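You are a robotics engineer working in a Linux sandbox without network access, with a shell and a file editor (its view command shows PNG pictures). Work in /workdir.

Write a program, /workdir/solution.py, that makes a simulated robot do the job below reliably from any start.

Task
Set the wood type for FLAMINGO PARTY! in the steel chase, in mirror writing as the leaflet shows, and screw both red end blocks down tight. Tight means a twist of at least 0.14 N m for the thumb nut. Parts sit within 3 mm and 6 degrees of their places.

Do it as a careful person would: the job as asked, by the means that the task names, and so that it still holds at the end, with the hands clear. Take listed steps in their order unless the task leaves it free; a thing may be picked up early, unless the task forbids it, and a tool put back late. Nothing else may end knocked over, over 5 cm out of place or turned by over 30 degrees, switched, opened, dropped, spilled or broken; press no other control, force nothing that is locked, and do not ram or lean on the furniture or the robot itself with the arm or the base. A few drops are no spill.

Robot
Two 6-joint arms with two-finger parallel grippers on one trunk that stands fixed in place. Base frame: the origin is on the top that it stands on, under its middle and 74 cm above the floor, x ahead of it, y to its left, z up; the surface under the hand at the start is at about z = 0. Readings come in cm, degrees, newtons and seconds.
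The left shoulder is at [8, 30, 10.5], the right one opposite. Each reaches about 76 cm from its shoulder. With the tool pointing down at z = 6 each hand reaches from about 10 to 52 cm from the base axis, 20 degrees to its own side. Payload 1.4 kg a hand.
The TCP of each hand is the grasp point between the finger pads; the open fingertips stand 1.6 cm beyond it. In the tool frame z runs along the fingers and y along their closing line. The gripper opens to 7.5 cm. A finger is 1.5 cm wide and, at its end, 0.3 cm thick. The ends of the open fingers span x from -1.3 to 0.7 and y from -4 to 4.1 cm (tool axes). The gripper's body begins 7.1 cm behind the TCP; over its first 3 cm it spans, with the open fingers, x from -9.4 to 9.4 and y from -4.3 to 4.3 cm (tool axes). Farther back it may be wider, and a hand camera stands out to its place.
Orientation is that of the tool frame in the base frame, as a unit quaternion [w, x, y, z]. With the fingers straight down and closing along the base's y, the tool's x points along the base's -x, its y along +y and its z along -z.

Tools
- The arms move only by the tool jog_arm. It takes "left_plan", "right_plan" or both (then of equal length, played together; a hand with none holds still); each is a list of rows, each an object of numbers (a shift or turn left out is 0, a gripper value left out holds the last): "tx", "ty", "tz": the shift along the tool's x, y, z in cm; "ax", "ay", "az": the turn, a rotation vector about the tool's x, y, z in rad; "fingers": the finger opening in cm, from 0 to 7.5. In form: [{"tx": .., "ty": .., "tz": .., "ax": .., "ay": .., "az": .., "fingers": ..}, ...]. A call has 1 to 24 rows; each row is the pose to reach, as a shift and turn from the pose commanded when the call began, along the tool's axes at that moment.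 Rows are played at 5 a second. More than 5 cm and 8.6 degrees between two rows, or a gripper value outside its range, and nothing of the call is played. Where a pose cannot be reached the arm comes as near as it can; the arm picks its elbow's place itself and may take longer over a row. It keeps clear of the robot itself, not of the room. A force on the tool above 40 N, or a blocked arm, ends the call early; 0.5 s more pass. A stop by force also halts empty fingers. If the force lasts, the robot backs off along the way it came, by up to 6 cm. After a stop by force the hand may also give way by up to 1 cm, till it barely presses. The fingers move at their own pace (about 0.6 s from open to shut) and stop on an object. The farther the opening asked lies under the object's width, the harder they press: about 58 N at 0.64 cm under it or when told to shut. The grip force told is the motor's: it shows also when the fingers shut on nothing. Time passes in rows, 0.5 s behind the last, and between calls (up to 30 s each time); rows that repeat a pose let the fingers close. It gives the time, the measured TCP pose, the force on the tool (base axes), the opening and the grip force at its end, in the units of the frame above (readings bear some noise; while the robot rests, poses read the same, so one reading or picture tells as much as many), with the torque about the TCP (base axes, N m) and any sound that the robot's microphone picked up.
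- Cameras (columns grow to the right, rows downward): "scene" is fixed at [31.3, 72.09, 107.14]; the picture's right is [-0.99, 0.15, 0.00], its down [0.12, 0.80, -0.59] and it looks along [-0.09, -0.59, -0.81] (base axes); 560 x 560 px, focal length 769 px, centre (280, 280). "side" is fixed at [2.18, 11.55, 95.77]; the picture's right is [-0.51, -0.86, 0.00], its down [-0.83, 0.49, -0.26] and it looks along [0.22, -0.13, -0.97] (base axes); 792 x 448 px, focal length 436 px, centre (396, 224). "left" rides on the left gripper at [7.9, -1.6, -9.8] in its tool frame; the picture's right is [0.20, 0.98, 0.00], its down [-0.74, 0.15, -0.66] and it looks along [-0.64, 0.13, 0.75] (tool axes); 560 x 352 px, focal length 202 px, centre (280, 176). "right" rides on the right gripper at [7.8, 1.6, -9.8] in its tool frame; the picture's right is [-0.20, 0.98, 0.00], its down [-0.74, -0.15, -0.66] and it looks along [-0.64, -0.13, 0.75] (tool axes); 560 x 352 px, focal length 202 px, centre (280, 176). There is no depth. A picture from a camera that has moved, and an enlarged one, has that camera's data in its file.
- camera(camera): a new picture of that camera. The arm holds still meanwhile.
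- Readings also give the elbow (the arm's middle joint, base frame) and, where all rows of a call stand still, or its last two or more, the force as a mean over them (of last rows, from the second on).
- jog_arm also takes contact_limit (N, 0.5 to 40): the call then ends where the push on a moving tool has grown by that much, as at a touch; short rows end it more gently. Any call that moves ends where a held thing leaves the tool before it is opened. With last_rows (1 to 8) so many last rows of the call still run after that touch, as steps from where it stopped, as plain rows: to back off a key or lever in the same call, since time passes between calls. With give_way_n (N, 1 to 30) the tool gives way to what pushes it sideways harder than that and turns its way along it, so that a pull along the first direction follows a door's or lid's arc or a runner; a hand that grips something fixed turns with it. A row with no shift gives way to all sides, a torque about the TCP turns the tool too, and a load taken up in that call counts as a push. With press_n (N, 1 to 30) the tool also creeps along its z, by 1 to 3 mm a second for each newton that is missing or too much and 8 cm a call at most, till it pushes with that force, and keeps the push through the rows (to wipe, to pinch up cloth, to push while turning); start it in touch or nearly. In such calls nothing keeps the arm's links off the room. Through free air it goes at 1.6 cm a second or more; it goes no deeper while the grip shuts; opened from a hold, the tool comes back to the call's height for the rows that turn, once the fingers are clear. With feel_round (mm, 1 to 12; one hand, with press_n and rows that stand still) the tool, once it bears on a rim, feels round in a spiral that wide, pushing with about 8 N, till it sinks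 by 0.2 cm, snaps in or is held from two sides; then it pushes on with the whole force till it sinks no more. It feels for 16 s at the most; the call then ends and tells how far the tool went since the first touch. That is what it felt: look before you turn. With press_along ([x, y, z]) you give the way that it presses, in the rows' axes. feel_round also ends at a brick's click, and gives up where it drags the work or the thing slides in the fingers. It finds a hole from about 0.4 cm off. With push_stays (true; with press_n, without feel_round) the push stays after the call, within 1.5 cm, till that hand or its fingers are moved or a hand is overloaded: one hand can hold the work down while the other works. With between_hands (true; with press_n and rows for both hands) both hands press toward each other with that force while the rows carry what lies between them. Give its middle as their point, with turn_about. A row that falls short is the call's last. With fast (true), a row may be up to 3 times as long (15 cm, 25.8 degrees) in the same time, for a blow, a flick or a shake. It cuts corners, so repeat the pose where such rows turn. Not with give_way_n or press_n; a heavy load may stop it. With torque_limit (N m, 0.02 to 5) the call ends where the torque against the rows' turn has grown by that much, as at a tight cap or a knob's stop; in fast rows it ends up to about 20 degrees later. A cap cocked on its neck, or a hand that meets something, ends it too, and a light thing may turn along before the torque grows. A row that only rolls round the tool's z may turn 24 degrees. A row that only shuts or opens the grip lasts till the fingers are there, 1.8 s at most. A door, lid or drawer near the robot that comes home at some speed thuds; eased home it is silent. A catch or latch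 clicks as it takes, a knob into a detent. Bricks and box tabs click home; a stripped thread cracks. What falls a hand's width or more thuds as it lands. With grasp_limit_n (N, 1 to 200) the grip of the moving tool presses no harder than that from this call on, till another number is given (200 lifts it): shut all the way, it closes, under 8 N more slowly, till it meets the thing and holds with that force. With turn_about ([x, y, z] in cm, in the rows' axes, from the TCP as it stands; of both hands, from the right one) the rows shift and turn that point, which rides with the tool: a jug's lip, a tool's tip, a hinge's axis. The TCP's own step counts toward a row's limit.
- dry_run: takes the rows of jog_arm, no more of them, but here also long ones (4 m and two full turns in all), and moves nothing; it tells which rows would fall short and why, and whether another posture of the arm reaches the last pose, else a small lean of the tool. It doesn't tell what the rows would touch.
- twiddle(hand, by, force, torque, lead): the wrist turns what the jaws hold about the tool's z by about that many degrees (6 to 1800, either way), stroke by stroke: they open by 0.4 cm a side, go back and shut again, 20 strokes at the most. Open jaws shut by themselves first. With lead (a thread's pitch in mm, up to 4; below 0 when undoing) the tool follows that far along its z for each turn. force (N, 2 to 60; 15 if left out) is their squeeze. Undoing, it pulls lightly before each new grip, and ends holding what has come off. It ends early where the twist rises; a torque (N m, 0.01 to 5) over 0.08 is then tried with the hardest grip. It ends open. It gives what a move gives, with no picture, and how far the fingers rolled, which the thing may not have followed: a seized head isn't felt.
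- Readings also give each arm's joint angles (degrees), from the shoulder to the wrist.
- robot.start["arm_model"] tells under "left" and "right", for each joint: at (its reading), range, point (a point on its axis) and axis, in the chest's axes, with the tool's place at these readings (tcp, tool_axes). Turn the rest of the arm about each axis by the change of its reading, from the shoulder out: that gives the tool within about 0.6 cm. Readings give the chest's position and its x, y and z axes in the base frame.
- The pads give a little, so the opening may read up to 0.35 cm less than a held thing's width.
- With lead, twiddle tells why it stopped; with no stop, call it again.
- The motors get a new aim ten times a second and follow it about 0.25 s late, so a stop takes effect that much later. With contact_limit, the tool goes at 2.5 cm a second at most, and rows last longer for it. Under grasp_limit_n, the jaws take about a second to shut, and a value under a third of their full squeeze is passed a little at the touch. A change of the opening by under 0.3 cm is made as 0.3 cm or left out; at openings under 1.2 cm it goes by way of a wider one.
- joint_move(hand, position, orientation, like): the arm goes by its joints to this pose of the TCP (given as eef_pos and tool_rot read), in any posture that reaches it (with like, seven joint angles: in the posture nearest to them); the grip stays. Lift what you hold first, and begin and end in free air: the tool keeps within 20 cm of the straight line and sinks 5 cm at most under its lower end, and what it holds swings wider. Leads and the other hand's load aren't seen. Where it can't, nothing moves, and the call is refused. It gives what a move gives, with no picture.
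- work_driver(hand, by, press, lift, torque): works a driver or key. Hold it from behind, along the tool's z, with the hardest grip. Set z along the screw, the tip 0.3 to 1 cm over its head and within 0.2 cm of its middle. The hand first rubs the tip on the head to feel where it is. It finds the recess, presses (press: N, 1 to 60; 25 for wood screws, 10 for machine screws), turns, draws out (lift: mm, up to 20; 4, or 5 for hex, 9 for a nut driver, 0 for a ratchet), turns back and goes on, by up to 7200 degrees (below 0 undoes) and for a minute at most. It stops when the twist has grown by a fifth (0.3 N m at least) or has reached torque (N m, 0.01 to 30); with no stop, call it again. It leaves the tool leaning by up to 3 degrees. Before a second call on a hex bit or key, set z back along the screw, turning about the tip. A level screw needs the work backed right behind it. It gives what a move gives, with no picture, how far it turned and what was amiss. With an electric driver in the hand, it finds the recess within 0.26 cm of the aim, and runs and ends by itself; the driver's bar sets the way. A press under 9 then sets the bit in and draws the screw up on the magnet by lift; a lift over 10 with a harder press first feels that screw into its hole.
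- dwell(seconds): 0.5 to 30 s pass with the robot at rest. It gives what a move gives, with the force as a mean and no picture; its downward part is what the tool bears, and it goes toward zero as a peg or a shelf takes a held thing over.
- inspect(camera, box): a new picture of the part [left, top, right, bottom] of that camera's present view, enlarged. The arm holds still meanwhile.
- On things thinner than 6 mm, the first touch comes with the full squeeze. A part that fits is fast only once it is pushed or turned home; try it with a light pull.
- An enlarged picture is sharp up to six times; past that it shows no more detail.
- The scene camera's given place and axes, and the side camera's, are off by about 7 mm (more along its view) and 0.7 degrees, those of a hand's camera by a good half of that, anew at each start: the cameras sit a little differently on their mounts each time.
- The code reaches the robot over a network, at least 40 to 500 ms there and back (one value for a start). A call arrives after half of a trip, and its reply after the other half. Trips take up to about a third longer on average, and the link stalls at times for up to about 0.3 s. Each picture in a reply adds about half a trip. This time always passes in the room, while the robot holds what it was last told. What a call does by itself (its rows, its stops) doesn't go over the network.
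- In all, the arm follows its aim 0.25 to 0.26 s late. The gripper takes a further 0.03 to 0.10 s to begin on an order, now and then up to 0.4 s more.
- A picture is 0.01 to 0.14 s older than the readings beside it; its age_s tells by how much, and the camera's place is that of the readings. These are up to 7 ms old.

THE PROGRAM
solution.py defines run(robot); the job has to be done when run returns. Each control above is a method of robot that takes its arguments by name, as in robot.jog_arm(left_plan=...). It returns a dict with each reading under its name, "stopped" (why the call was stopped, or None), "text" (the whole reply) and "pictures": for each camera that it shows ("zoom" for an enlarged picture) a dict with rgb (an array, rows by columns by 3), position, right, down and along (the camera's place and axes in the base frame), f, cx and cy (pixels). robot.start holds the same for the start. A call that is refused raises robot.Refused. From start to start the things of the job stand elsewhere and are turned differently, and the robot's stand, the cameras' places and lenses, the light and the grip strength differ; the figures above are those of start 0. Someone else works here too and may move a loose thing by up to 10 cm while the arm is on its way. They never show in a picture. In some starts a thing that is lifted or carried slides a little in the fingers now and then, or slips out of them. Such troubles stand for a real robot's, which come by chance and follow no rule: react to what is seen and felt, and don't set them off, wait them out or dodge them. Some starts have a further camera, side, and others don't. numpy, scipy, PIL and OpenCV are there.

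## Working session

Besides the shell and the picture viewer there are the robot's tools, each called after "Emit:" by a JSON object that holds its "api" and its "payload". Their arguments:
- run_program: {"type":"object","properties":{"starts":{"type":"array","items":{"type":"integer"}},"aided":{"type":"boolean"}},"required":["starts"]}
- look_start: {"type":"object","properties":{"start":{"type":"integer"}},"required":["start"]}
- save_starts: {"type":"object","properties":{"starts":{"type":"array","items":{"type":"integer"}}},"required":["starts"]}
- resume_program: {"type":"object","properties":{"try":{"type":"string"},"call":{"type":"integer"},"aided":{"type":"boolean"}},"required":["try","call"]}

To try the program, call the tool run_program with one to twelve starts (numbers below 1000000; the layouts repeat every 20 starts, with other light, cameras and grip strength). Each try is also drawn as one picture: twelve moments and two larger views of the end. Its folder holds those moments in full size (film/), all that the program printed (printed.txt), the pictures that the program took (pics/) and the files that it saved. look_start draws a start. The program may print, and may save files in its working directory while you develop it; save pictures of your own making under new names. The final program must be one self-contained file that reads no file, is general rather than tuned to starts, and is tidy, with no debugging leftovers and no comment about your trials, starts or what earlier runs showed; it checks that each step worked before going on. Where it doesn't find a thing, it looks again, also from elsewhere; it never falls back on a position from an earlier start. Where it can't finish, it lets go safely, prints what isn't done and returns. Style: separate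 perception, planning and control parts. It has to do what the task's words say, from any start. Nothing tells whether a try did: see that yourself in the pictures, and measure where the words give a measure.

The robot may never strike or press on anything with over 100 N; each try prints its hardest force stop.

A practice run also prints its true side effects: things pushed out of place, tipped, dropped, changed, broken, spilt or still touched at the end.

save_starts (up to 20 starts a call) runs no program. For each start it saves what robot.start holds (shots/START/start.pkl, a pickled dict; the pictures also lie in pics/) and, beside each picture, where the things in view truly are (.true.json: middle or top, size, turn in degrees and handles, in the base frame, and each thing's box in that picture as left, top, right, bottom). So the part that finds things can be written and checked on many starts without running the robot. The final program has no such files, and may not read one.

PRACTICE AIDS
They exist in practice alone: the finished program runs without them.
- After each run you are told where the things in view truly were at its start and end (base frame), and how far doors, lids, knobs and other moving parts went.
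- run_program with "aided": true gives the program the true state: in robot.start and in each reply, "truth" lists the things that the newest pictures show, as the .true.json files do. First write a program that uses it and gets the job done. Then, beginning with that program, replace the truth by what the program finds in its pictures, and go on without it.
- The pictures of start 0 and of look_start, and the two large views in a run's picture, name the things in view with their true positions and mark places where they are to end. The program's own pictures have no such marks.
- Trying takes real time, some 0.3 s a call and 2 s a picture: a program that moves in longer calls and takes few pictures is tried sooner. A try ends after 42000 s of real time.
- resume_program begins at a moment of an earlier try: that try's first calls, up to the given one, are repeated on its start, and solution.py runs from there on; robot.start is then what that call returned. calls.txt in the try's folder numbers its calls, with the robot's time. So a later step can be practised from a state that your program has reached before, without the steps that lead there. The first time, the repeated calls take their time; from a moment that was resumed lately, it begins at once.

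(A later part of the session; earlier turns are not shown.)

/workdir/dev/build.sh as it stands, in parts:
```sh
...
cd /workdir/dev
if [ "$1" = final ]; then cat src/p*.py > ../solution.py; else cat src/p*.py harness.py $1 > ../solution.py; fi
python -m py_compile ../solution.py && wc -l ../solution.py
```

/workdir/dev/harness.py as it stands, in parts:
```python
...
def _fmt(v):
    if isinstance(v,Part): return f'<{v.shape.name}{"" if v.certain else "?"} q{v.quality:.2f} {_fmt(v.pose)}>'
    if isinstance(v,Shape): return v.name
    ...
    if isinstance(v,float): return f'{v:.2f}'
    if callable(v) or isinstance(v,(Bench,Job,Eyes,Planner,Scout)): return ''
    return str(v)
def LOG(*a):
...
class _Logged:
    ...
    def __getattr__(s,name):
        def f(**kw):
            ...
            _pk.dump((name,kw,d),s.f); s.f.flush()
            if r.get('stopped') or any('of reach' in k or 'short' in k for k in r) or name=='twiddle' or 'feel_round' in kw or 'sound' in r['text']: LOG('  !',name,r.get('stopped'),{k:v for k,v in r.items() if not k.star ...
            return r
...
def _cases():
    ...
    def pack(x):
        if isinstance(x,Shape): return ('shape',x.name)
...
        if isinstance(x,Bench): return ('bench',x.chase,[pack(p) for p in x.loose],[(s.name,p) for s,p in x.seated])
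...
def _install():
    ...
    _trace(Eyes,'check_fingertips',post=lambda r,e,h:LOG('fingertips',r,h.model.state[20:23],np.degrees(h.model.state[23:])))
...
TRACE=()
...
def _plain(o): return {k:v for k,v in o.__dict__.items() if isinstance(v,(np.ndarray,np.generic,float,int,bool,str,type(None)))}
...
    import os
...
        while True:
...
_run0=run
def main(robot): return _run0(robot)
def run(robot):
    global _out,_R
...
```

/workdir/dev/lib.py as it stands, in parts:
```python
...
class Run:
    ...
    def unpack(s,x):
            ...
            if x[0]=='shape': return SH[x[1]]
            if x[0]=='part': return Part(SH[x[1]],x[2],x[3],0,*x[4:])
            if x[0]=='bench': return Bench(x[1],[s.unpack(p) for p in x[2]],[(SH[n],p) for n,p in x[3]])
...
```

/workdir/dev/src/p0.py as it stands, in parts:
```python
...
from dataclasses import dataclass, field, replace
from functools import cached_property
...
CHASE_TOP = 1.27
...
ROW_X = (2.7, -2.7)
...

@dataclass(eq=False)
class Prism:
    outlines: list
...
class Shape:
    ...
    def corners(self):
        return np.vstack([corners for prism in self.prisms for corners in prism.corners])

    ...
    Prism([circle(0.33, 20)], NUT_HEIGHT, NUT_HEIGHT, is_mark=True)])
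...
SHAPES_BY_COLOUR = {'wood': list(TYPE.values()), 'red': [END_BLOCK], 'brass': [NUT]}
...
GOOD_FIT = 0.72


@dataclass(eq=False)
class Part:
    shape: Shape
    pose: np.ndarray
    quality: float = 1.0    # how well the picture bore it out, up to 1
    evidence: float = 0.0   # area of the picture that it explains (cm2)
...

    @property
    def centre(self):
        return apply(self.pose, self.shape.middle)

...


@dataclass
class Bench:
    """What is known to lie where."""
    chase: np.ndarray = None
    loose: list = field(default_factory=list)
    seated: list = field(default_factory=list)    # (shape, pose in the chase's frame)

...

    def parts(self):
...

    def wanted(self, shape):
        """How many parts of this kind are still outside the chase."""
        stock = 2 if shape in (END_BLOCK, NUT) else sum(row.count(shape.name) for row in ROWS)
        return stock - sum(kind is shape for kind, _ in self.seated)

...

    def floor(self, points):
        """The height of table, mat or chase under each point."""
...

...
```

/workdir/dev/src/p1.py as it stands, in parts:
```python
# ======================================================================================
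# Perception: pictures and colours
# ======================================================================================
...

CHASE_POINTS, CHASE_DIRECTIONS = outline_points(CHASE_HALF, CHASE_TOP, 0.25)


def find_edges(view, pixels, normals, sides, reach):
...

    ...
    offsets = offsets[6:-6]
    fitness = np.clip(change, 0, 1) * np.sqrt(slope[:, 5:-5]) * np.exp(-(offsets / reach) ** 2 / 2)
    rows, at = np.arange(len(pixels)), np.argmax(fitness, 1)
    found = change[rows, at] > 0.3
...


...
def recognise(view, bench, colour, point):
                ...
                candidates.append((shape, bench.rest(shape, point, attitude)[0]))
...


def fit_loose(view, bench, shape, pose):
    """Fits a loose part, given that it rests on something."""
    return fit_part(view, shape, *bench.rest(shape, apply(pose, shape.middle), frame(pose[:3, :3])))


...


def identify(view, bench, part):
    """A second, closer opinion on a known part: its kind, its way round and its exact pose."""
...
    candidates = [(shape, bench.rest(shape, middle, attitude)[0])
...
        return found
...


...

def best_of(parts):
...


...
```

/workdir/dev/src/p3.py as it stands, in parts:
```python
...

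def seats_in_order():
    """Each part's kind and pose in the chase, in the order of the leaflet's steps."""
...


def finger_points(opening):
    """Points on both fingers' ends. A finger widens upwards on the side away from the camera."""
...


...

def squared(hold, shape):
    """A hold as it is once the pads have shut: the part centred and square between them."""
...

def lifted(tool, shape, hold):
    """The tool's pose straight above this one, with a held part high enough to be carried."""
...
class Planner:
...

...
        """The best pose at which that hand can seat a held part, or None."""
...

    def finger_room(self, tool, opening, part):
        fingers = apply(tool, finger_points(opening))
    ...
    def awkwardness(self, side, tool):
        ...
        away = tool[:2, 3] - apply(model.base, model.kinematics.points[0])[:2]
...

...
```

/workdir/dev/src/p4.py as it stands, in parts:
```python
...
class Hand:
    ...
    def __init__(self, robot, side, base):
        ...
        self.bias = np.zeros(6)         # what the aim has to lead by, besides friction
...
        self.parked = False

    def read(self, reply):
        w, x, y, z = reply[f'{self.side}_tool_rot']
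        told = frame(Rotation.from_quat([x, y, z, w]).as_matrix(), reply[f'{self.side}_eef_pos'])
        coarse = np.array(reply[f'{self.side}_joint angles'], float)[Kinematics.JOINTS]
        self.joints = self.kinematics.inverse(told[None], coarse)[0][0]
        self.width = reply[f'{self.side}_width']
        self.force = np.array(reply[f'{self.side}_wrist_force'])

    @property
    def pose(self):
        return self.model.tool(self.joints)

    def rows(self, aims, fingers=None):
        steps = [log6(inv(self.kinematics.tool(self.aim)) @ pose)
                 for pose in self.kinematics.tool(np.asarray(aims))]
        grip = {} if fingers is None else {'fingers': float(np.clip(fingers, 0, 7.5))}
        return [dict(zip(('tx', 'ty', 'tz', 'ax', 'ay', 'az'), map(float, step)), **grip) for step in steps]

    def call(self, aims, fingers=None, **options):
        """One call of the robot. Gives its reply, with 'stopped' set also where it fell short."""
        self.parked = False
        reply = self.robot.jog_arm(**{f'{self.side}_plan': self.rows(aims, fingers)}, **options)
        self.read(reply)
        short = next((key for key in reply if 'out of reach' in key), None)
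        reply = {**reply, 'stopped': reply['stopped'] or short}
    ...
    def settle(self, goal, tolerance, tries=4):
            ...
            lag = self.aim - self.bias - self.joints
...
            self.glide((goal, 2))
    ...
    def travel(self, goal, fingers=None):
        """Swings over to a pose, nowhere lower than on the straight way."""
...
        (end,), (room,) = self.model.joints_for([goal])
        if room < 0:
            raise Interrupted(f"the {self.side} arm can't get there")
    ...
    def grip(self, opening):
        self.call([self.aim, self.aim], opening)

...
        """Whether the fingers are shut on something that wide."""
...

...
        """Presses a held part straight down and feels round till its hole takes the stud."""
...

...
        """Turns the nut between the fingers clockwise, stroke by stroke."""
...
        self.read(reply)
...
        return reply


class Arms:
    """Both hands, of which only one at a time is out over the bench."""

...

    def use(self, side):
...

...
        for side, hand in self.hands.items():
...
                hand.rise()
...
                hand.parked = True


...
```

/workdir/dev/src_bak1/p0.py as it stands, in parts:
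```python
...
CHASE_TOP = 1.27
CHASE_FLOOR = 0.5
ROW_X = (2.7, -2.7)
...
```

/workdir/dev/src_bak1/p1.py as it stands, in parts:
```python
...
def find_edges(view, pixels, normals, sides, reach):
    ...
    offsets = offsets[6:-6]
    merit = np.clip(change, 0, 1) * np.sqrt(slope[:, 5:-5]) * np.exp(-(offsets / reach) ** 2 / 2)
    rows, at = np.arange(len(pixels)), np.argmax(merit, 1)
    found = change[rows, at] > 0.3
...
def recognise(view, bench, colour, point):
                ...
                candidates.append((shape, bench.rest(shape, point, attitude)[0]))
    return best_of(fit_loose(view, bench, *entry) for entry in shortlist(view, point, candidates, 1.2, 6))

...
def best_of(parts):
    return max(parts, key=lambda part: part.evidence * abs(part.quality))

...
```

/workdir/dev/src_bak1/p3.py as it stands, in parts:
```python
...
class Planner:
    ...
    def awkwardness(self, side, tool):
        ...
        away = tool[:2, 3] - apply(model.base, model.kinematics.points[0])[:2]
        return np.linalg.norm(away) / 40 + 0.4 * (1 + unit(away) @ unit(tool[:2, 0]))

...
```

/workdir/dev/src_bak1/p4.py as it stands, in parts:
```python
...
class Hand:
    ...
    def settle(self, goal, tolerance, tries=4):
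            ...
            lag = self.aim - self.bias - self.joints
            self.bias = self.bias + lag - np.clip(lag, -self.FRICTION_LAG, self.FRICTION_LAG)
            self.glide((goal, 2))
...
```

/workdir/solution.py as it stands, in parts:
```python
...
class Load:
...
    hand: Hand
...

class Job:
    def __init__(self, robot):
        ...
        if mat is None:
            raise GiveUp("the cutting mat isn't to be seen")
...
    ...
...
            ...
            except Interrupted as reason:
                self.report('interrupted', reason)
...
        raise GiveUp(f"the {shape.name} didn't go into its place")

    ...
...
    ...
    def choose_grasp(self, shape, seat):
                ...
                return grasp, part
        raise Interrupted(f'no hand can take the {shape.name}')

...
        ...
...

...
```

View /tmp/m.png

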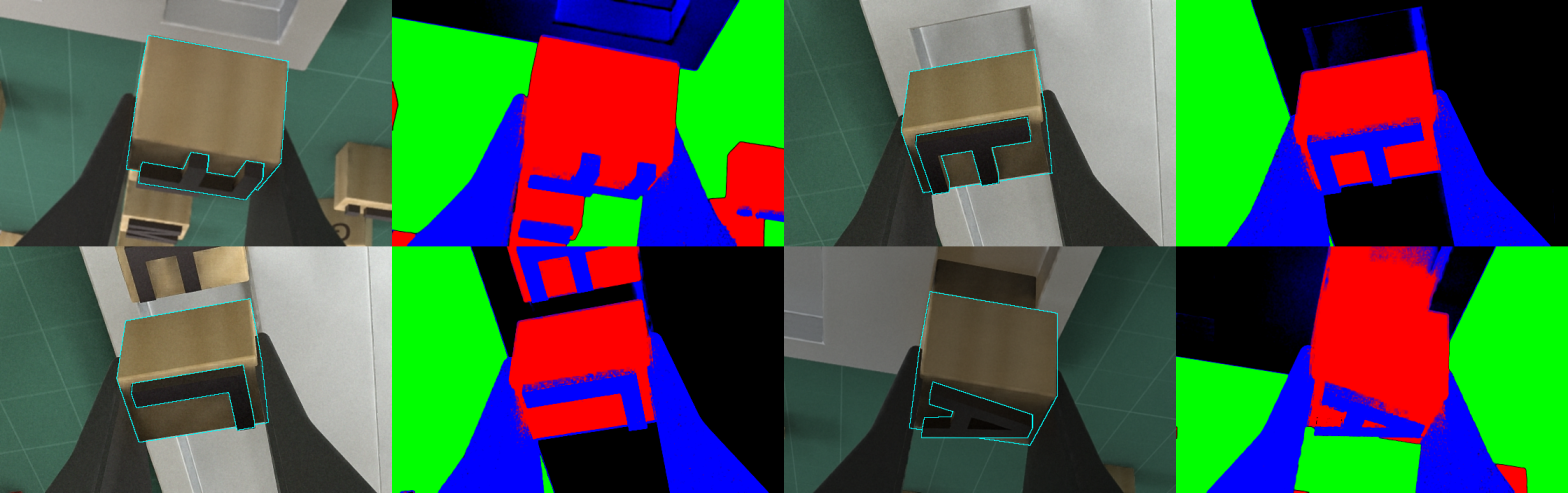

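```bash
cd /workdir/dev; cp -r src src_bak1; python - <<'E'
import re
def sub(f,a,b,n=1):
    s=open(f).read(); assert s.count(a)>=1,(f,a); open(f,'w').write(s.replace(a,b) if n==0 else s.replace(a,b,n))
# ---- p0
sub('src/p0.py',"CHASE_FLOOR = 0.5","CHASE_FLOOR = 0.45")
sub('src/p0.py',"SHAPES_BY_COLOUR =","""STUD = Shape('stud', 'brass', 'brass', [Prism([circle(0.33, 8)], 0, STUD_TOP - CHASE_FLOOR)])
SHAPES_BY_COLOUR =""")
s=open('src/p0.py').read()
a=s.index("@dataclass(eq=False)\nclass Part:"); b=s.index("    def floor(self, points):")
s=s[:a]+'''LOOKALIKES = (TYPE['I'], TYPE['!'])
GOOD_FIT = 0.72


@dataclass(eq=False)
class Part:
    shape: Shape
    pose: np.ndarray
    quality: float = 1.0    # how well the picture bore it out, up to 1
    evidence: float = 0.0   # area of the picture that it explains (cm2)
    certain: bool = True    # whether it was seen well enough to rule other kinds out

    @property
    def centre(self):
        return apply(self.pose, self.shape.middle)

    def may_be(self, shape):
        alike = not self.certain and shape in LOOKALIKES and self.shape in LOOKALIKES
        return self.quality > GOOD_FIT and (self.shape is shape or alike)


@dataclass
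class Bench:
    """What is known to lie where."""
    chase: np.ndarray = None
    loose: list = field(default_factory=list)
    seated: list = field(default_factory=list)    # (shape, pose in the chase's frame)

    def fixed(self):
        """The studs and the seated parts."""
        studs = [(STUD, shift(x, STUD_Y, CHASE_FLOOR)) for x in ROW_X if self.chase is not None]
        return [Part(shape, self.chase @ pose) for shape, pose in studs + self.seated]

    def parts(self):
        return self.loose + self.fixed()

    def wanted(self, shape):
        """How many parts of this kind are still outside the chase."""
        stock = 2 if shape in (END_BLOCK, NUT) else sum(row.count(shape.name) for row in ROWS)
        return stock - sum(kind is shape for kind, _ in self.seated)

    def of_kind(self, shape):
        return [part for part in self.loose if part.may_be(shape)]

    def is_doubtful(self, part):
        twins = sum(other.shape is part.shape for other in self.loose)
        return not part.certain or twins > self.wanted(part.shape)

    def note(self, part):
        """Takes in a part that was seen, in place of what was thought to be there."""
        self.loose = [old for old in self.loose if np.linalg.norm(old.centre - part.centre) > 1.1]
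        self.loose.append(part)

    def forget(self, part):
        self.loose = [other for other in self.loose if other is not part]

    def row_end(self, x):
        """Where the type of the row at that x ends, in the chase's frame."""
        ends = [pose[1, 3] + shape.width / 2 for shape, pose in self.seated
                if abs(pose[0, 3] - x) < 1 and shape.body == 'wood']
        return ends[-1] if ends else ROW_START

'''+s[b:]
s=s.replace("for prism in self.prisms for corners in prism.corners])","for prism in self.prisms for corners in prism.corners])")
s=s.replace("Prism([circle(0.33, 8)], 0, STUD_TOP - CHASE_FLOOR)])\nSHAPES_BY_COLOUR = {'wood': list(TYPE.values()), 'red': [END_BLOCK], 'brass': [NUT]}\n\n\nLOOK","Prism([circle(0.33, 8)], 0, STUD_TOP - CHASE_FLOOR)])\nSHAPES_BY_COLOUR = {'wood': list(TYPE.values()), 'red': [END_BLOCK], 'brass': [NUT]}\nLOOK")
open('src/p0.py','w').write(s)
# ---- p1
sub('src/p1.py',"CHASE_TOP, 0.25)\nGOOD_FIT = 0.72\n","CHASE_TOP, 0.25)\n")
s=open('src/p1.py').read()
a=s.index("    return best_of(fit_loose(view, bench, *entry) for entry in shortlist(view, point, candidates, 1.2, 6))"); b=s.index("def best_of(parts):")
s=s[:a]+'''    fits = [fit_loose(view, bench, *entry) for entry in shortlist(view, point, candidates, 1.2, 6)]
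    return confirm(view, best_of(fits))


def fit_loose(view, bench, shape, pose):
    """Fits a loose part, given that it rests on something."""
    return fit_part(view, shape, *bench.rest(shape, apply(pose, shape.middle), frame(pose[:3, :3])))


def confirm(view, part):
    """Says how certain a part's kind is, and tells I from ! by the gap over the dot."""
    certain = part.quality > GOOD_FIT + 0.06 and view.elevation(part.centre) > 33
    if part.shape not in LOOKALIKES:
        return replace(part, certain=certain)
    patch = Patch(view, part.shape, part.centre, 2.2, 50)
    bar = patch.coverage(TYPE['I'], part.pose)
    woodiness = []
    for pose in (part.pose, part.pose @ turn(Z, 180)):
        gap = np.uint8(patch.coverage(TYPE['!'], pose)[..., 0] - bar[..., 0] > 0.9)
        core = cv2.erode(gap, np.ones((5, 5))) > 0
        if core.sum() < 15:
            return replace(part, certain=False)
        woodiness.append((patch.votes[core][:, 0].mean(), pose))
    most, pose = max(woodiness, key=lambda entry: entry[0])
    return replace(part, shape=TYPE['!' if most > -0.3 else 'I'], pose=pose,
                   certain=certain and abs(most + 0.3) > 0.25)


def identify(view, bench, part):
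    """A second, closer opinion on a known part: its kind, its way round and its exact pose."""
    middle, colour = part.centre, part.shape.body
    attitudes = [frame(part.pose[:3, :3]) @ turn(Z, yaw) for yaw in (0, 180)[:1 + (colour == 'wood')]]
    candidates = [(shape, bench.rest(shape, middle, attitude)[0])
                  for shape in SHAPES_BY_COLOUR[colour] for attitude in attitudes]
    fits = [fit_loose(view, bench, *entry) for entry in shortlist(view, middle, candidates, 0.9, 4)]
    found = confirm(view, best_of(fits))
    if found.quality > GOOD_FIT + 0.1 and part.may_be(found.shape):
        return found
    return best_of([found, recognise(view, bench, colour, middle)])


def fit_held(view, tool, shape, hold):
    """A part between the fingers. It can only have slid along the pads or swung between them."""
    closing = np.abs(hold[1, :3]) > 0.7
    part = fit_part(view, shape, tool @ hold, spread(np.where(closing, 0.04, 0.25), np.where(closing, 4, 1)))
    if part.quality > 0.62 and distance(part.pose, tool @ hold) < 0.4:
        return part
    swings = [(shape, tool @ turn(Y, angle, Z * 1.2) @ hold) for angle in range(-48, 49, 8)]
    freedom = spread(np.where(closing, 0.06, 0.8), np.where(closing, 12, 1.5))
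    fits = [fit_part(view, shape, pose, freedom)
            for _, pose in shortlist(view, apply(tool @ hold, shape.middle), swings, 1.0, 3)]
    return max([part] + fits, key=lambda fit: merit(fit) * np.exp(-angle_between(fit.pose, tool @ hold) / 90))


def fit_seated(view, shape, pose):
    """A part in a row of the chase, whose walls hide its foot."""
    visible = shape if shape is NUT else shape.without_foot
    return replace(fit_part(view, visible, pose, spread((0.3, 0.5, 0.15), 5), 0.45), shape=shape)


def merit(part):
    return part.evidence * abs(part.quality)


'''+s[b:]
s=s.replace("return max(parts, key=lambda part: part.evidence * abs(part.quality))","return max(parts, key=merit)")
s=s.replace("    merit = np.clip(change, 0, 1)","    fitness = np.clip(change, 0, 1)").replace("np.argmax(merit, 1)","np.argmax(fitness, 1)")
open('src/p1.py','w').write(s)
# ---- p3
sub('src/p3.py',"        return np.linalg.norm(away) / 40 + 0.4 * (1 + unit(away) @ unit(tool[:2, 0]))","        reach = np.linalg.norm(away)\n        return reach / 40 + max(reach - 44, 0) / 2 + 0.4 * (1 + unit(away) @ unit(tool[:2, 0]))")
s=open('src/p5.py').read(); sq=s[s.index("def squared"):s.index("def run(robot)")]
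sub('src/p3.py',"def lifted(",sq+"def lifted(")
sub('src/p3.py',"def finger_points(opening):",s[s.index("def seats_in_order"):s.index("class Job")]+"def finger_points(opening):")
sub('src/p3.py',"    def finger_room(self","""    def goal(self, side, shape, hold, seat):
        \"\"\"The best pose at which that hand can seat a held part, or None.\"\"\"
        return min(self.goals(side, shape, [hold], seat)[0], default=None,
                   key=lambda goal: self.awkwardness(side, goal @ inv(hold)))

    def finger_room(self""")
# ---- p4
sub('src/p4.py',"        self.parked = False\n\n    def read","        self.aim_known = True\n        self.parked = False\n\n    def read")
sub('src/p4.py',"""        self.parked = False
        reply = self.robot.jog_arm(**{f'{self.side}_plan': self.rows(aims, fingers)}, **options)
        self.read(reply)
        short = next((key for key in reply if 'out of reach' in key), None)
        reply = {**reply, 'stopped': reply['stopped'] or short}
        self.aim = self.joints if reply['stopped'] else aims[-1]
        return reply
""","""        self.parked = False
        reply = self.robot.jog_arm(**{f'{self.side}_plan': self.rows(aims, fingers)}, **options)
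        self.read(reply)
        short = next((key for key in reply if 'out of reach' in key), None)
        reply = {**reply, 'stopped': reply['stopped'] or short}
        self.aim = aims[-1]
        if reply['stopped'] or options:
            self.lose_aim()
        return reply

    def lose_aim(self):
        \"\"\"After the robot has moved its aim by itself, that is known only roughly.\"\"\"
        self.aim, self.aim_known = self.joints + self.bias, False

    def regain_aim(self):
        \"\"\"In free air: names the present posture outright, so that the aim is known again.\"\"\"
        pose = self.kinematics.tool(self.joints)
        x, y, z, w = Rotation.from_matrix(pose[:3, :3]).as_quat().tolist()
        try:
            reply = self.robot.joint_move(hand=self.side, position=pose[:3, 3].tolist(), orientation=[w, x, y, z],
                                          like=np.insert(self.joints, 2, 0).tolist())
        except self.robot.Refused:
            return
        self.aim, self.aim_known, self.bias = self.joints, True, np.zeros(6)
        self.read(reply)
""")
sub('src/p4.py',"        (end,), (room,) = self.model.joints_for([goal])\n","        if not self.aim_known:\n            self.regain_aim()\n        (end,), (room,) = self.model.joints_for([goal])\n")
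sub('src/p4.py',"self.bias = self.bias + lag - np.clip(lag, -self.FRICTION_LAG, self.FRICTION_LAG)","self.bias = np.clip(self.bias + lag - np.clip(lag, -self.FRICTION_LAG, self.FRICTION_LAG), -2, 2)")
sub('src/p4.py',"""        self.call([self.aim, self.aim], opening)
""","""        self.call([self.aim, self.aim], opening)

    def has(self, span):
        \"\"\"Whether the fingers are shut on something that wide.\"\"\"
        return -0.45 < self.width - span < 0.2

    def feel_for_stud(self, newtons, width_mm):
        \"\"\"Presses a held part straight down and feels round till its hole takes the stud.\"\"\"
        down = (-self.pose[2, :3]).tolist()
        return self.call([self.aim] * 2, press_n=newtons, press_along=down, feel_round=width_mm)

    def screw(self, degrees, torque):
        \"\"\"Turns the nut between the fingers clockwise, stroke by stroke.\"\"\"
        reply = self.robot.twiddle(hand=self.side, by=degrees, force=15, torque=torque, lead=NUT_PITCH_MM)
        self.read(reply)
        self.lose_aim()
        return reply


class Arms:
    \"\"\"Both hands, of which only one at a time is out over the bench.\"\"\"

    def __init__(self, hands, planner):
        self.hands, self.planner = hands, planner
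        self.busy_side = None

    def use(self, side):
        self.park(but=side)
        return self.hands[side]

    def park(self, but=None):
        self.busy_side = but
        for side, hand in self.hands.items():
            if side != but and not hand.parked:
                hand.rise()
                hand.travel(self.planner.parking(side))
                hand.parked = True
""")
E
cat > src/p5.py <<'E'
# ======================================================================================
# Looking around
# ======================================================================================

class Scout:
    """Takes the cameras where they are needed and keeps the bench's model up to date."""
    FIRST_SIGHTS = {'left': ((-8, 25), (3, 22), (2, 6)), 'right': ((-9, -27), (3, -22), (0, -5))}
    MORE_SIGHTS = [(x, y) for y in (0, -14, 14, -28, 28, -42) for x in (-6, 10, -20)]

    def __init__(self, arms, eyes, planner, bench):
        self.arms, self.eyes, self.planner, self.bench = arms, eyes, planner, bench

    def get_bearings(self):
        """Lets each hand learn where it is, over its half of the mat, and finds the chase."""
        for side in SIDES:
            self.eyes.take_in(side, self.eyes.robot.start['pictures'][side])
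        for side in SIDES:
            fingertips_seen = 0
            for sight in self.FIRST_SIGHTS[side]:
                if self.look_at(np.array(sight), [side]) and fingertips_seen < 2:
                    fingertips_seen += self.eyes.check_fingertips(self.arms.hands[side])
        if not self.search(lambda: self.bench.chase is not None, [(-5, 0)]):
            raise GiveUp("the chase can't be found")

    def look_at(self, point, sides=SIDES):
        """Takes a hand's camera over a point and notes what it sees. False if none gets there."""
        options = [(rank + 3 * self.planner.awkwardness(side, pose) + (side != self.arms.busy_side), side, pose)
                   for side in sides for rank, pose in enumerate(self.planner.viewpoints(side, point)[:4])]
        for _, side, pose in sorted(options, key=lambda option: option[0]):
            hand = self.arms.use(side)
            if hand.can_reach(pose):
                hand.rise()
                hand.travel(pose, fingers=7.5)
                self.survey(side, near=point)
                return True
        return False

    def look(self, camera):
        """A new view, which also tells where the chase stands now."""
        view, bench = self.eyes.look(camera), self.bench
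        if camera in SIDES and view.located:
            pose = find_chase(view) if bench.chase is None else fit_chase(view, bench.chase)
            bench.chase = bench.chase if pose is None else pose
        return view

    def survey(self, camera, near=None, but=None):
        """Looks through a camera and brings the list of loose parts up to date.

        Doubtful parts near the given point are made out anew.
        """
        view, bench = self.look(camera), self.bench

        def plain(point):
            return view.shows(point, 1.5) and view.scale(point) > 4.5 and view.elevation(point) > 33

        for part in bench.loose:
            if part is not but and plain(part.centre) and view.located:
                close = near is not None and np.linalg.norm(part.centre[:2] - near[:2]) < 9
                if camera in SIDES and is_gone(view, part) or close and bench.is_doubtful(part):
                    bench.forget(part)
        for colour, shapes in SHAPES_BY_COLOUR.items():
            for point in spots(view, colour, bench.parts())[:10]:
                if plain(point) and all(np.linalg.norm(part.centre[:2] - point[:2]) > 1.2 for part in bench.parts()):
                    part = recognise(self.eyes.closeup(point, shapes[0].radius + 0.6, 32), bench, colour, point)
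                    if part.quality > 0.45:
                        bench.note(part)

    def search(self, found, hints=()):
        """Looks from more and more places, first at the hinted ones, till found() holds."""
        fixed_cameras = [camera for camera in self.eyes.robot.start['pictures'] if camera not in SIDES]
        for sight in [*hints, *fixed_cameras, *self.MORE_SIGHTS]:
            if found():
                break
            if isinstance(sight, str):
                self.arms.park()
                self.survey(sight)
            else:
                self.look_at(np.array(sight))
        return found()

    def find(self, shape, last_seen):
        """Makes sure that a loose part of that kind is known."""
        bench, visited = self.bench, []

        def found():
            while not bench.of_kind(shape):
                unclear = [part for part in bench.loose if part.shape.body == shape.body and bench.is_doubtful(part)
                           and all(np.linalg.norm(part.centre - place) > 2 for place in visited)]
                if not unclear:
                    return False
                visited.append(min(unclear, key=lambda part: abs(part.shape.width - shape.width)).centre)
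                self.look_at(visited[-1])
            return True

        if last_seen is not None and not bench.of_kind(shape):
            self.look_at(last_seen)
        if not self.search(found):
            raise GiveUp(f"the {shape.name} can't be found")


E
cat > src/p6.py <<'E'
# ======================================================================================
# The job
# ======================================================================================

NUT_TORQUE = 0.22


@dataclass
class Load:
    """A part in a hand."""
    hand: Hand
    shape: Shape
    hold: np.ndarray    # its pose in the tool
    span: float

    @property
    def pose(self):
        return self.hand.pose @ self.hold

    def tool_for(self, pose):
        return pose @ inv(self.hold)

    def above(self, pose):
        return lifted(self.tool_for(pose), self.shape, self.hold)


class Job:
    def __init__(self, robot):
        pictures = robot.start['pictures']
        mat = find_mat(pictures.values())
        if mat is None:
            mat = find_mat(robot.camera(camera=name)['pictures'][name] for name in pictures)
        if mat is None:
            raise GiveUp("the cutting mat isn't to be seen")
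        hands = {side: Hand(robot, side, inv(mat)) for side in SIDES}
        self.bench = Bench()
        self.planner = Planner(self.bench, {side: hand.model for side, hand in hands.items()})
        self.arms = Arms(hands, self.planner)
        self.eyes = Eyes(robot, hands, inv(mat))
        self.scout = Scout(self.arms, self.eyes, self.planner, self.bench)
        self.load = None
        self.last_seen = None   # where the part in question was last

    def run(self):
        self.scout.get_bearings()
        for shape, seat in seats_in_order():
            self.install(shape, seat)
        self.arms.park()

    def install(self, shape, seat):
        self.last_seen = None
        for _ in range(10):
            try:
                if self.load is not None:
                    self.put_aside(seat)
                self.fetch(shape, seat)
                if self.bring_to_seat(seat):
                    return
            except Interrupted as reason:
                self.report('interrupted', reason)
                self.recover()
        raise GiveUp(f"the {shape.name} didn't go into its place")

    def report(self, *a):
        pass

    def recover(self):
        """Brings the busy hand up into free air, and notices if it has lost its part."""
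        load = self.load
        if load is not None and not load.hand.has(load.span):
            self.last_seen, self.load = load.pose[:3, 3], None
        if self.arms.busy_side is not None:
            self.arms.hands[self.arms.busy_side].rise()

    # ---- fetching ----

    def choose_grasp(self, shape, seat):
        options = [(grasp.cost + 2 * (part.shape is not shape) + (not part.certain), grasp, part)
                   for part in self.bench.of_kind(shape)
                   for grasp in self.planner.grasps(part, seat, self.arms.busy_side)]
        for _, grasp, part in sorted(options, key=lambda option: option[0])[:25]:
            if self.arms.use(grasp.side).can_reach(grasp.hover, grasp.tool):
                return grasp, part
        raise Interrupted(f'no hand can take the {shape.name}')

    def approach(self, shape, seat):
        """Takes a hand over a part of that kind. Gives the grasp, and the part as seen from there."""
        self.scout.find(shape, self.last_seen)
        grasp, part = self.choose_grasp(shape, seat)
        hand = self.arms.use(grasp.side)
        hand.rise()
        hand.travel(grasp.hover, fingers=max(grasp.opening, 4.5))
        self.last_seen = part.centre
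        self.scout.survey(hand.side, but=part)
        seen = identify(self.eyes.closeup(part.centre, shape.radius + 0.8, 60), self.bench, part)
        self.bench.forget(part)
        if seen.quality > GOOD_FIT:
            self.bench.note(seen)
        if seen.quality <= GOOD_FIT or seen.shape is not shape:
            raise Interrupted(f"the {shape.name} isn't where it was")
        for option in self.planner.grasps(seen, seat, hand.side):
            if (option.side == hand.side and option.cost < grasp.cost + 2
                    and distance(option.tool, grasp.tool) < 2 and angle_between(option.tool, grasp.tool) < 15):
                return option, seen
        raise Interrupted(f'the {shape.name} needs another grasp')

    def fetch(self, shape, seat):
        grasp, part = self.approach(shape, seat)
        hand = self.arms.hands[grasp.side]
        top = apply(part.pose, shape.corners)[:, 2].max()
        above = shift(z=top + 0.6 - apply(grasp.tool, Z * FINGER_REACH)[2]) @ grasp.tool
        hand.glide((above, 3), fingers=grasp.opening)
        hand.settle(above, 0.25, tries=2)
        hand.glide((grasp.tool, 3))
        if distance(hand.pose, grasp.tool) > 0.6 or not hand.settle(grasp.tool, 0.12) and distance(hand.pose, grasp.tool) > 0.3:
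            raise Interrupted(f"the fingers didn't get round the {shape.name}")
        hold = squared(inv(hand.pose) @ part.pose, shape)
        hand.grip(0)
        if not hand.has(grasp.span):
            hand.grip(grasp.opening)
            raise Interrupted(f"the fingers didn't shut on the {shape.name}")
        self.bench.forget(part)
        self.load = Load(hand, shape, hold, grasp.span)
        hand.glide((shift(z=1) @ hand.pose, 2), (grasp.hover, 2))

    def carry_over(self, pose):
        """Takes the load over a pose, and looks how it lies in the fingers by then."""
        load = self.load
        load.hand.travel(load.above(pose))
        self.inspect_load()

    def inspect_load(self):
        load = self.load
        self.scout.look(load.hand.side)
        if not load.hand.has(load.span):
            raise Interrupted(f'the {load.shape.name} has slipped out')
        closeup = self.eyes.closeup(apply(load.pose, load.shape.middle), load.shape.radius + 0.3, 80)
        part = fit_held(closeup, load.hand.pose, load.shape, load.hold)
        if part.quality > 0.45:
            load.hold = inv(load.hand.pose) @ part.pose

    def let_go(self, gap):
        hand = self.load.hand
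        hand.relax()
        hand.grip(self.load.span + 2 * gap)
        self.last_seen, self.load = self.load.pose[:3, 3], None
        hand.rise()

    def put_aside(self, seat):
        """Leaves the load on the mat, where it can be taken in a better way."""
        load = self.load
        places = self.planner.stopovers(load.hand.side, load.shape, load.hold, seat, load.pose[:3, 3])
        pose = next((pose for pose in islice(places, 40)
                     if load.hand.can_reach(load.above(pose), load.tool_for(pose))), None)
        if pose is None:
            raise GiveUp(f'there is no place to put the {load.shape.name} down')
        self.carry_over(pose)
        tool = load.tool_for(pose)
        load.hand.glide((shift(z=0.7) @ tool, 3), (shift(z=-0.25) @ tool, 3))
        self.let_go(0.7)
        self.bench.note(Part(load.shape, pose))

    # ---- seating ----

    def bring_to_seat(self, seat):
        """Seats the load and checks that. False where it has to be taken anew first."""
        load = self.load
        hand, shape = load.hand, load.shape
        for _ in range(3):
            goal = self.planner.goal(hand.side, shape, load.hold, seat)
            if goal is None or not hand.can_reach(load.above(goal), load.tool_for(goal)):
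                return False
            place = inv(self.bench.chase) @ goal
            self.carry_over(goal)
            goal = self.bench.chase @ place
            if not self.planner.suits(shape, load.hold, seat, goal):
                return False
            if {NUT: self.screw_down, END_BLOCK: self.thread_on}.get(shape, self.slide_in)(goal):
                break
            hand.rise()
        else:
            return False
        self.let_go(0.45)
        self.check_seat(hand, shape, place)
        return True

    def nudged(self, pose, x=0.0, y=0.0, z=0.0):
        """A pose shifted along the chase's axes."""
        return frame(position=self.bench.chase[:3, :3] @ (x, y, z)) @ pose

    def is_down(self, goal):
        return self.load.pose[2, 3] < goal[2, 3] + 0.3

    def slide_in(self, goal):
        """Dips one edge of a block into its row, finds the wall with it, and packs the block."""
        load, hand, chase = self.load, self.load.hand, self.bench.chase
        x, y, _ = apply(inv(chase), goal[:3, 3])
        unpacked = max(self.bench.row_end(x) + load.shape.width / 2 - y, 0)
        entry = self.nudged(goal, y=unpacked + ENTRY_GAP)
        edge = self.nudged(entry, x=-TYPE_LENGTH / 2)[:3, 3]
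        tilted = self.nudged(load.tool_for(turn(chase[:3, 1], -ENTRY_TILT, edge) @ entry), z=CHASE_TOP - CHASE_FLOOR)
        above = self.nudged(tilted, 0.32, 0, 0.5)
        hand.glide((self.nudged(above, z=1.0), 3), (above, 2))
        hand.settle(above, 0.15)
        hand.glide((self.nudged(tilted, 0.32, 0, -0.6), 3), (self.nudged(tilted, -0.4, 0, -0.7), 3),
                   (self.nudged(load.tool_for(entry), -0.1, 0, -0.2), 4))
        if not self.is_down(goal):
            return False
        hand.glide((self.nudged(load.tool_for(goal), 0, -0.45, -0.15), 5))
        return True

    def onto_stud(self, goal, behind):
        """Brings the load's hole over the stud's tip and lets the hand feel for it."""
        load, hand = self.load, self.load.hand
        above = self.nudged(load.tool_for(goal), 0, behind, STUD_TOP + 0.35 - goal[2, 3])
        hand.glide((above, 3))
        hand.settle(above, 0.08)
        reply = hand.feel_for_stud(10, 5)
        self.report('felt', load.pose, goal, reply['text'][:0])

    def thread_on(self, goal):
        """Puts an end block over its stud and down into the row."""
        load, hand = self.load, self.load.hand
        self.onto_stud(goal, 0.12)
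        if not self.is_down(goal) and load.pose[2, 3] < STUD_TOP - 0.4:
            low = shift(z=goal[2, 3] - load.pose[2, 3]) @ hand.pose
            hand.glide(*[(turn(Z, angle, goal[:3, 3]) @ low, 3) for angle in (4, -4, 0)])
        return self.is_down(goal)

    def screw_down(self, goal):
        load, hand = self.load, self.load.hand
        self.onto_stud(goal, 0)
        for _ in range(4):
            reply = hand.screw(1440, NUT_TORQUE)
            self.report('screwed', load.pose, hand.width)
            if reply['stopped'] or any('twist' in key for key in reply):
                break
        return True

    def check_seat(self, hand, shape, place):
        self.scout.look(hand.side)
        goal = self.bench.chase @ place
        part = fit_seated(self.eyes.closeup(apply(goal, shape.middle), shape.radius + 0.4, 70), shape, goal)
        off = apply(inv(self.bench.chase), part.pose[:3, 3]) - place[:3, 3]
        self.report('seated', shape, off, np.degrees(log6(inv(goal) @ part.pose)[3:]), part.quality)
        self.bench.seated.append((shape, shift(y=max(off[1], 0)) @ place))


def run(robot):
    Job(robot).run()
E
sed -i 's/^from functools import cached_property/from functools import cached_property\nfrom itertools import islice/' src/p0.py
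python - <<'E'
s=open('harness.py').read()
s=s.replace("if isinstance(x,Part): return ('part',x.shape.name,x.pose,x.quality)","if isinstance(x,Part): return ('part',x.shape.name,x.pose,x.quality,x.certain)")
s=s.replace("f'<{v.shape.name} q{v.quality:.2f} {_fmt(v.pose)}>'","f'<{v.shape.name}{\"\" if v.certain else \"?\"} q{v.quality:.2f} {_fmt(v.pose)}>'")
s=s.replace("(Bench,Job,Eyes,Planner)","(Bench,Job,Eyes,Planner,Scout)")
s=s.replace("any('reach' in k or 'short' in k for k in r)","any('of reach' in k or 'short' in k for k in r)")
a=s.index("    for n in ('choose_grasp'"); b=s.index("_run0=run")
s=s[:a]+'''    for n in ('choose_grasp','fetch','put_aside','install','report','bring_to_seat','slide_in','thread_on','screw_down','recover')+TRACE: _trace(Job,n)
    for n in ('look_at','find'): _trace(Scout,n)
    for n in ('fetch','bring_to_seat'): _checkpointed(n)
TRACE=()
_SH={s.name:s for v in SHAPES_BY_COLOUR.values() for s in v}
def _plain(o): return {k:v for k,v in o.__dict__.items() if isinstance(v,(np.ndarray,float,int,bool,str,type(None)))}
def _checkpointed(name):
    fn=getattr(Job,name)
    def w(j,*a):
        b=j.bench; l=j.load
        d=dict(hands={s:(_plain(h),_plain(h.model)) for s,h in j.arms.hands.items()},job=_plain(j),arms=_plain(j.arms),gains=j.eyes.gains,chase=b.chase,
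          loose=[(p.shape.name,_plain(p)) for p in b.loose],seated=[(s.name,p) for s,p in b.seated],load=l and (l.hand.side,l.shape.name,l.hold,l.span),args=[x.name if isinstance(x,Shape) else x for x in a],name=name)
        with open('ckpt.pkl','ab') as f: _pk.dump((_R.n,d),f)
        LOG('CKPT',name,*a[:1]); return fn(j,*a)
    setattr(Job,name,w)
def resumed(robot,run,n):
    import os
    folder=f'/workdir/runs/{run}/'
    with open(folder+'calls.pkl','rb') as f: robot.start=_pk.load(f)
    robot.f.seek(0); robot.f.truncate(); _pk.dump(robot.start,robot.f)
    with open(folder+'ckpt.pkl','rb') as f:
        while True:
            k,d=_pk.load(f)
            if k==n: break
    j=Job(robot); b=j.bench
    for s,(h,m) in d['hands'].items(): j.arms.hands[s].__dict__.update(h); j.arms.hands[s].model.__dict__.update(m)
    j.__dict__.update(d['job']); j.arms.__dict__.update(d['arms']); j.eyes.gains=d['gains']; b.chase=d['chase']
    b.loose=[Part(_SH[n],**{k:v for k,v in p.items()}) for n,p in d['loose']]; b.seated=[(_SH[n],p) for n,p in d['seated']]
    l=d['load']; j.load=l and Load(j.arms.hands[l[0]],_SH[l[1]],l[2],l[3])
    return j,d['args'][-1]
'''+s[b:]
s=s.replace("(np.ndarray,float,int,bool,str,type(None))","(np.ndarray,np.generic,float,int,bool,str,type(None))")
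open('harness.py','w').write(s)
s=open('lib.py').read()
s=s.replace("return Part(SH[x[1]],x[2],x[3])","return Part(SH[x[1]],x[2],x[3],0,*x[4:])")
open('lib.py','w').write(s)
E
cat > e2.py <<'E'
def main(robot):
    j=Job(robot); j.scout.get_bearings()
    for shape,seat in seats_in_order()[16:]: j.install(shape,seat)
    j.arms.park()
E
./build.sh e2.py; cat t19.py; cat fake.py | head -40
```

```text
2032 ../solution.py
import lib
from lib import *
NOM={(-9.5,16.5):'P',(-9.5,22.1):'balloon',(-9.5,27.7):'Y',(-2.5,16.5):'R',(-2.5,22.1):'O',(-2.5,27.7):'flamingo',(4.5,16.5):'I',(6.95,16.26):'I',(4.5,22.1):'A',(-9.5,-16.5):'T',(-9.5,-22.1):'F',(-2.5,-16.5):'L',(-2.5,-22.1):'M',(-2.5,-27.7):'N',(4.5,-16.5):'!',(4.5,-22.1):'G',(5.44,-22):'G',(-8.5,-33.3):'A',(-18.3,-28.4):'A'}
allp=[]
ob=lib.best_of
def bo(ps):
    ps=list(ps); allp[:]=ps; return ob(ps)
lib.best_of=bo
T=0;N=0;ims=[];lab=[];seen=set()
for run in sys.argv[1:]:
  R=Run(run)
  for name,n,v,A,r in R.get('recognise','identify'):
    pt=A[2] if name=='recognise' else A[1].centre
    if r.shape.body!='wood': continue
    k=min(NOM,key=lambda k:np.hypot(*(pt[:2]-k)))
    if np.hypot(*(pt[:2]-k))>1.6: continue
    t=time.time(); p=getattr(lib,name)(v,*A); T+=time.time()-t; N+=1
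    others=[q.evidence for q in allp if q.shape is not p.shape]; m=p.evidence-max(others,default=0)
    ok=p.shape.name==NOM[k]; el=v.elevation(p.centre)
    print(f'{name[0]}{n} {NOM[k]}{"" if ok else "->"+p.shape.name} q{p.quality:.2f} m{m:.2f} el{el:.0f}',end=' | ')
    if not ok or p.quality<.72: ims.append(crop(v,[p],p.centre)); lab.append(f'{n} {NOM[k]}>{p.shape.name}')
print('\n',T/N)
if ims: mont(ims,6,'../pics/m1.png',lab)
# a kinematic stand-in to catch plain coding errors: replays start pictures, moves perfectly
from lib import *
class Fake:
    class Refused(Exception): pass
    def __init__(s,n):
        s.start=pickle.load(open(f'../shots/{n}/start.pkl','rb'))
st=Fake(0).start; mat=find_mat(st['pictures'].values()); R=Fake(0)
hands={sd:Hand(R,sd,inv(mat)) for sd in SIDES}; B=Bench(chase=flat(-5,.19)); P=Planner(B,{k:h.model for k,h in hands.items()})
for sd in SIDES:
    print(sd,P.feasible(sd,[P.parking(sd)]),P.parking(sd)[:3,3],[len(P.viewpoints(sd,np.array(p))) for p in Job.FIRST_SIGHTS[sd]],P.viewpoints(sd,np.array(Job.FIRST_SIGHTS[sd][0]))[0][:3,3])
S=seats_in_order()
for i,pose in ((0,flat(-9.5,-22)),(4,flat(7,16,0,168)),(2,flat(4.5,22,0,180)),(16,flat(6,11)),(18,flat(14,-10))):
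    t=time.time(); p=Part(S[i][0],pose); G=P.grasps(p,S[i][1]); g=G[0]
    print(S[i][0].name,len(G),g.side,g.cost,g.direct,inv(g.hold)[:3,3],tilt_of(g.tool@FINGERS_DOWN),time.time()-t)
    if not g.direct: t=time.time(); q=next(P.stopovers(g.side,p.shape,g.hold,S[i][1],p.centre)); print(q[:3,3],yaw_of(q),time.time()-t)
    print(np.abs(squared(g.hold,p.shape)-g.hold).max())
```

Emit:
{"api": "run_program", "payload": {"starts": [5,2]}}

```text
start 5: the program ran to its end; ended at 467 s after 284 calls; force stops 0; side effects: none; picture: runs/007_start5/film.png
truly, at the start (base frame, cm): type chase middle [31.2, -4.3, 1.7], turned -90.0 degrees; letter block middle [26.7, -26.6, 1.8], turned -90.0 degrees; letter block middle [33.7, -21.0, 1.8], turned -90.0 degrees; letter block middle [40.7, 17.6, 1.8], turned -90.0 degrees; letter block middle [33.7, -26.6, 1.8], turned -90.0 degrees; letter block middle [40.7, 12.0, 1.8], turned -90.0 degrees; letter block middle [33.7, -32.2, 1.8], turned -90.0 degrees; letter block middle [40.7, -26.6, 1.8], turned -90.0 degrees; letter block middle [33.7, 17.6, 1.8], turned -90.0 degrees; flamingo block middle [33.7, 23.2, 1.8], turned -90.0 degrees; letter block middle [26.7, 12.0, 1.8], turned -90.0 degrees; letter block middle [17.9, -32.9, 1.2], turned -7.0 degrees; letter block middle [33.7, 12.0, 1.8], turned -90.0 degrees; letter block middle [26.7, -21.0, 1.8], turned -90.0 degrees; letter block middle [26.7, 23.2, 1.8], turned -90.0 degrees; exclamation block middle [40.7, -21.0, 1.8], turned -90.0 degrees
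truly, at the end (base frame, cm): type chase middle [31.3, -4.3, 1.7], turned -90.0 degrees; letter block middle [26.7, -26.6, 1.8], turned -90.0 degrees; letter block middle [33.7, -21.0, 1.8], turned -90.0 degrees; letter block middle [40.7, 17.6, 1.8], turned -90.0 degrees; letter block middle [33.7, -26.6, 1.8], turned -90.0 degrees; letter block middle [40.2, 12.0, 1.8], turned -90.0 degrees; letter block middle [33.7, -32.2, 1.8], turned -90.0 degrees; letter block middle [40.7, -26.6, 1.8], turned -90.0 degrees; letter block middle [33.7, 17.6, 1.8], turned -90.0 degrees; flamingo block middle [33.7, 23.2, 1.8], turned -90.0 degrees; letter block middle [26.7, 12.0, 1.8], turned -90.0 degrees; letter block middle [17.9, -32.9, 1.2], turned -7.0 degrees; letter block middle [33.7, 12.0, 1.8], turned -90.0 degrees; letter block middle [26.7, -21.0, 1.8], turned -90.0 degrees; letter block middle [26.7, 23.2, 1.8], turned -90.0 degrees; exclamation block middle [40.7, -21.0, 1.8], turned -90.0 degrees
                  ~~~~~~~~~~~~~^^^^^^^^^^^^^
  File "solution.py", line 1753, in approach
    self.scout.find(shape, self.last_seen)
    ~~~~~~~~~~~~~~~^^^^^^^^^^^^^^^^^^^^^^^
  File "solution.py", line 1956, in w
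    try: r=fn(*a,**k)
           ~~^^^^^^^^
  File "solution.py", line 1663, in find
    raise GiveUp(f"the {shape.name} can't be found")
<run_path>.GiveUp: the thumb nut can't be found

calls 284 t 466.6 cpu 49

start 2: the program ran to its end; ended at 673 s after 214 calls; force stops 0; side effects: none; picture: runs/007_start2/film.png
truly, at the start (base frame, cm): type chase middle [26.2, 0.7, 1.7], turned -90.0 degrees; letter block middle [21.7, -21.6, 1.8], turned -90.0 degrees; letter block middle [28.7, -16.0, 1.8], turned -90.0 degrees; letter block middle [35.7, 22.6, 1.8], turned -90.0 degrees; letter block middle [28.7, -21.6, 1.8], turned -90.0 degrees; letter block middle [43.9, 9.0, 1.8], turned -99.0 degrees; letter block middle [28.7, -27.2, 1.8], turned -90.0 degrees; letter block middle [35.7, -21.6, 1.8], turned -90.0 degrees; letter block middle [28.7, 22.6, 1.8], turned -90.0 degrees; flamingo block middle [28.7, 28.2, 1.8], turned -90.0 degrees; letter block middle [21.7, 17.0, 1.8], turned -90.0 degrees; letter block middle [20.2, -28.1, 1.8], turned 158.0 degrees; letter block middle [28.7, 17.0, 1.8], turned -90.0 degrees; letter block middle [21.7, -16.0, 1.8], turned -90.0 degrees; letter block middle [21.7, 28.2, 1.8], turned -90.0 degrees; exclamation block middle [35.7, -16.0, 1.8], turned -90.0 degrees
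truly, at the end (base frame, cm): type chase middle [26.3, 0.7, 1.7], turned -90.0 degrees; letter block middle [21.7, -21.6, 1.8], turned -90.0 degrees; letter block middle [28.7, -16.0, 1.8], turned -90.0 degrees; letter block middle [35.7, 22.6, 1.8], turned -90.0 degrees; letter block middle [28.7, -21.6, 1.8], turned -90.0 degrees; letter block middle [43.9, 9.0, 1.8], turned -99.0 degrees; letter block middle [28.7, -27.2, 1.8], turned -90.0 degrees; letter block middle [35.7, -21.6, 1.8], turned -90.0 degrees; letter block middle [28.7, 22.6, 1.8], turned -90.0 degrees; flamingo block middle [28.7, 28.2, 1.8], turned -90.0 degrees; letter block middle [21.7, 17.0, 1.8], turned -90.0 degrees; letter block middle [20.2, -28.1, 1.8], turned 158.0 degrees; letter block middle [28.6, 14.0, 1.8], turned -89.0 degrees; letter block middle [21.7, -16.0, 1.8], turned -90.0 degrees; letter block middle [21.7, 28.2, 1.8], turned -90.0 degrees; exclamation block middle [35.7, -16.0, 1.8], turned -90.0 degrees
calls 214 t 673.1 cpu 55
```

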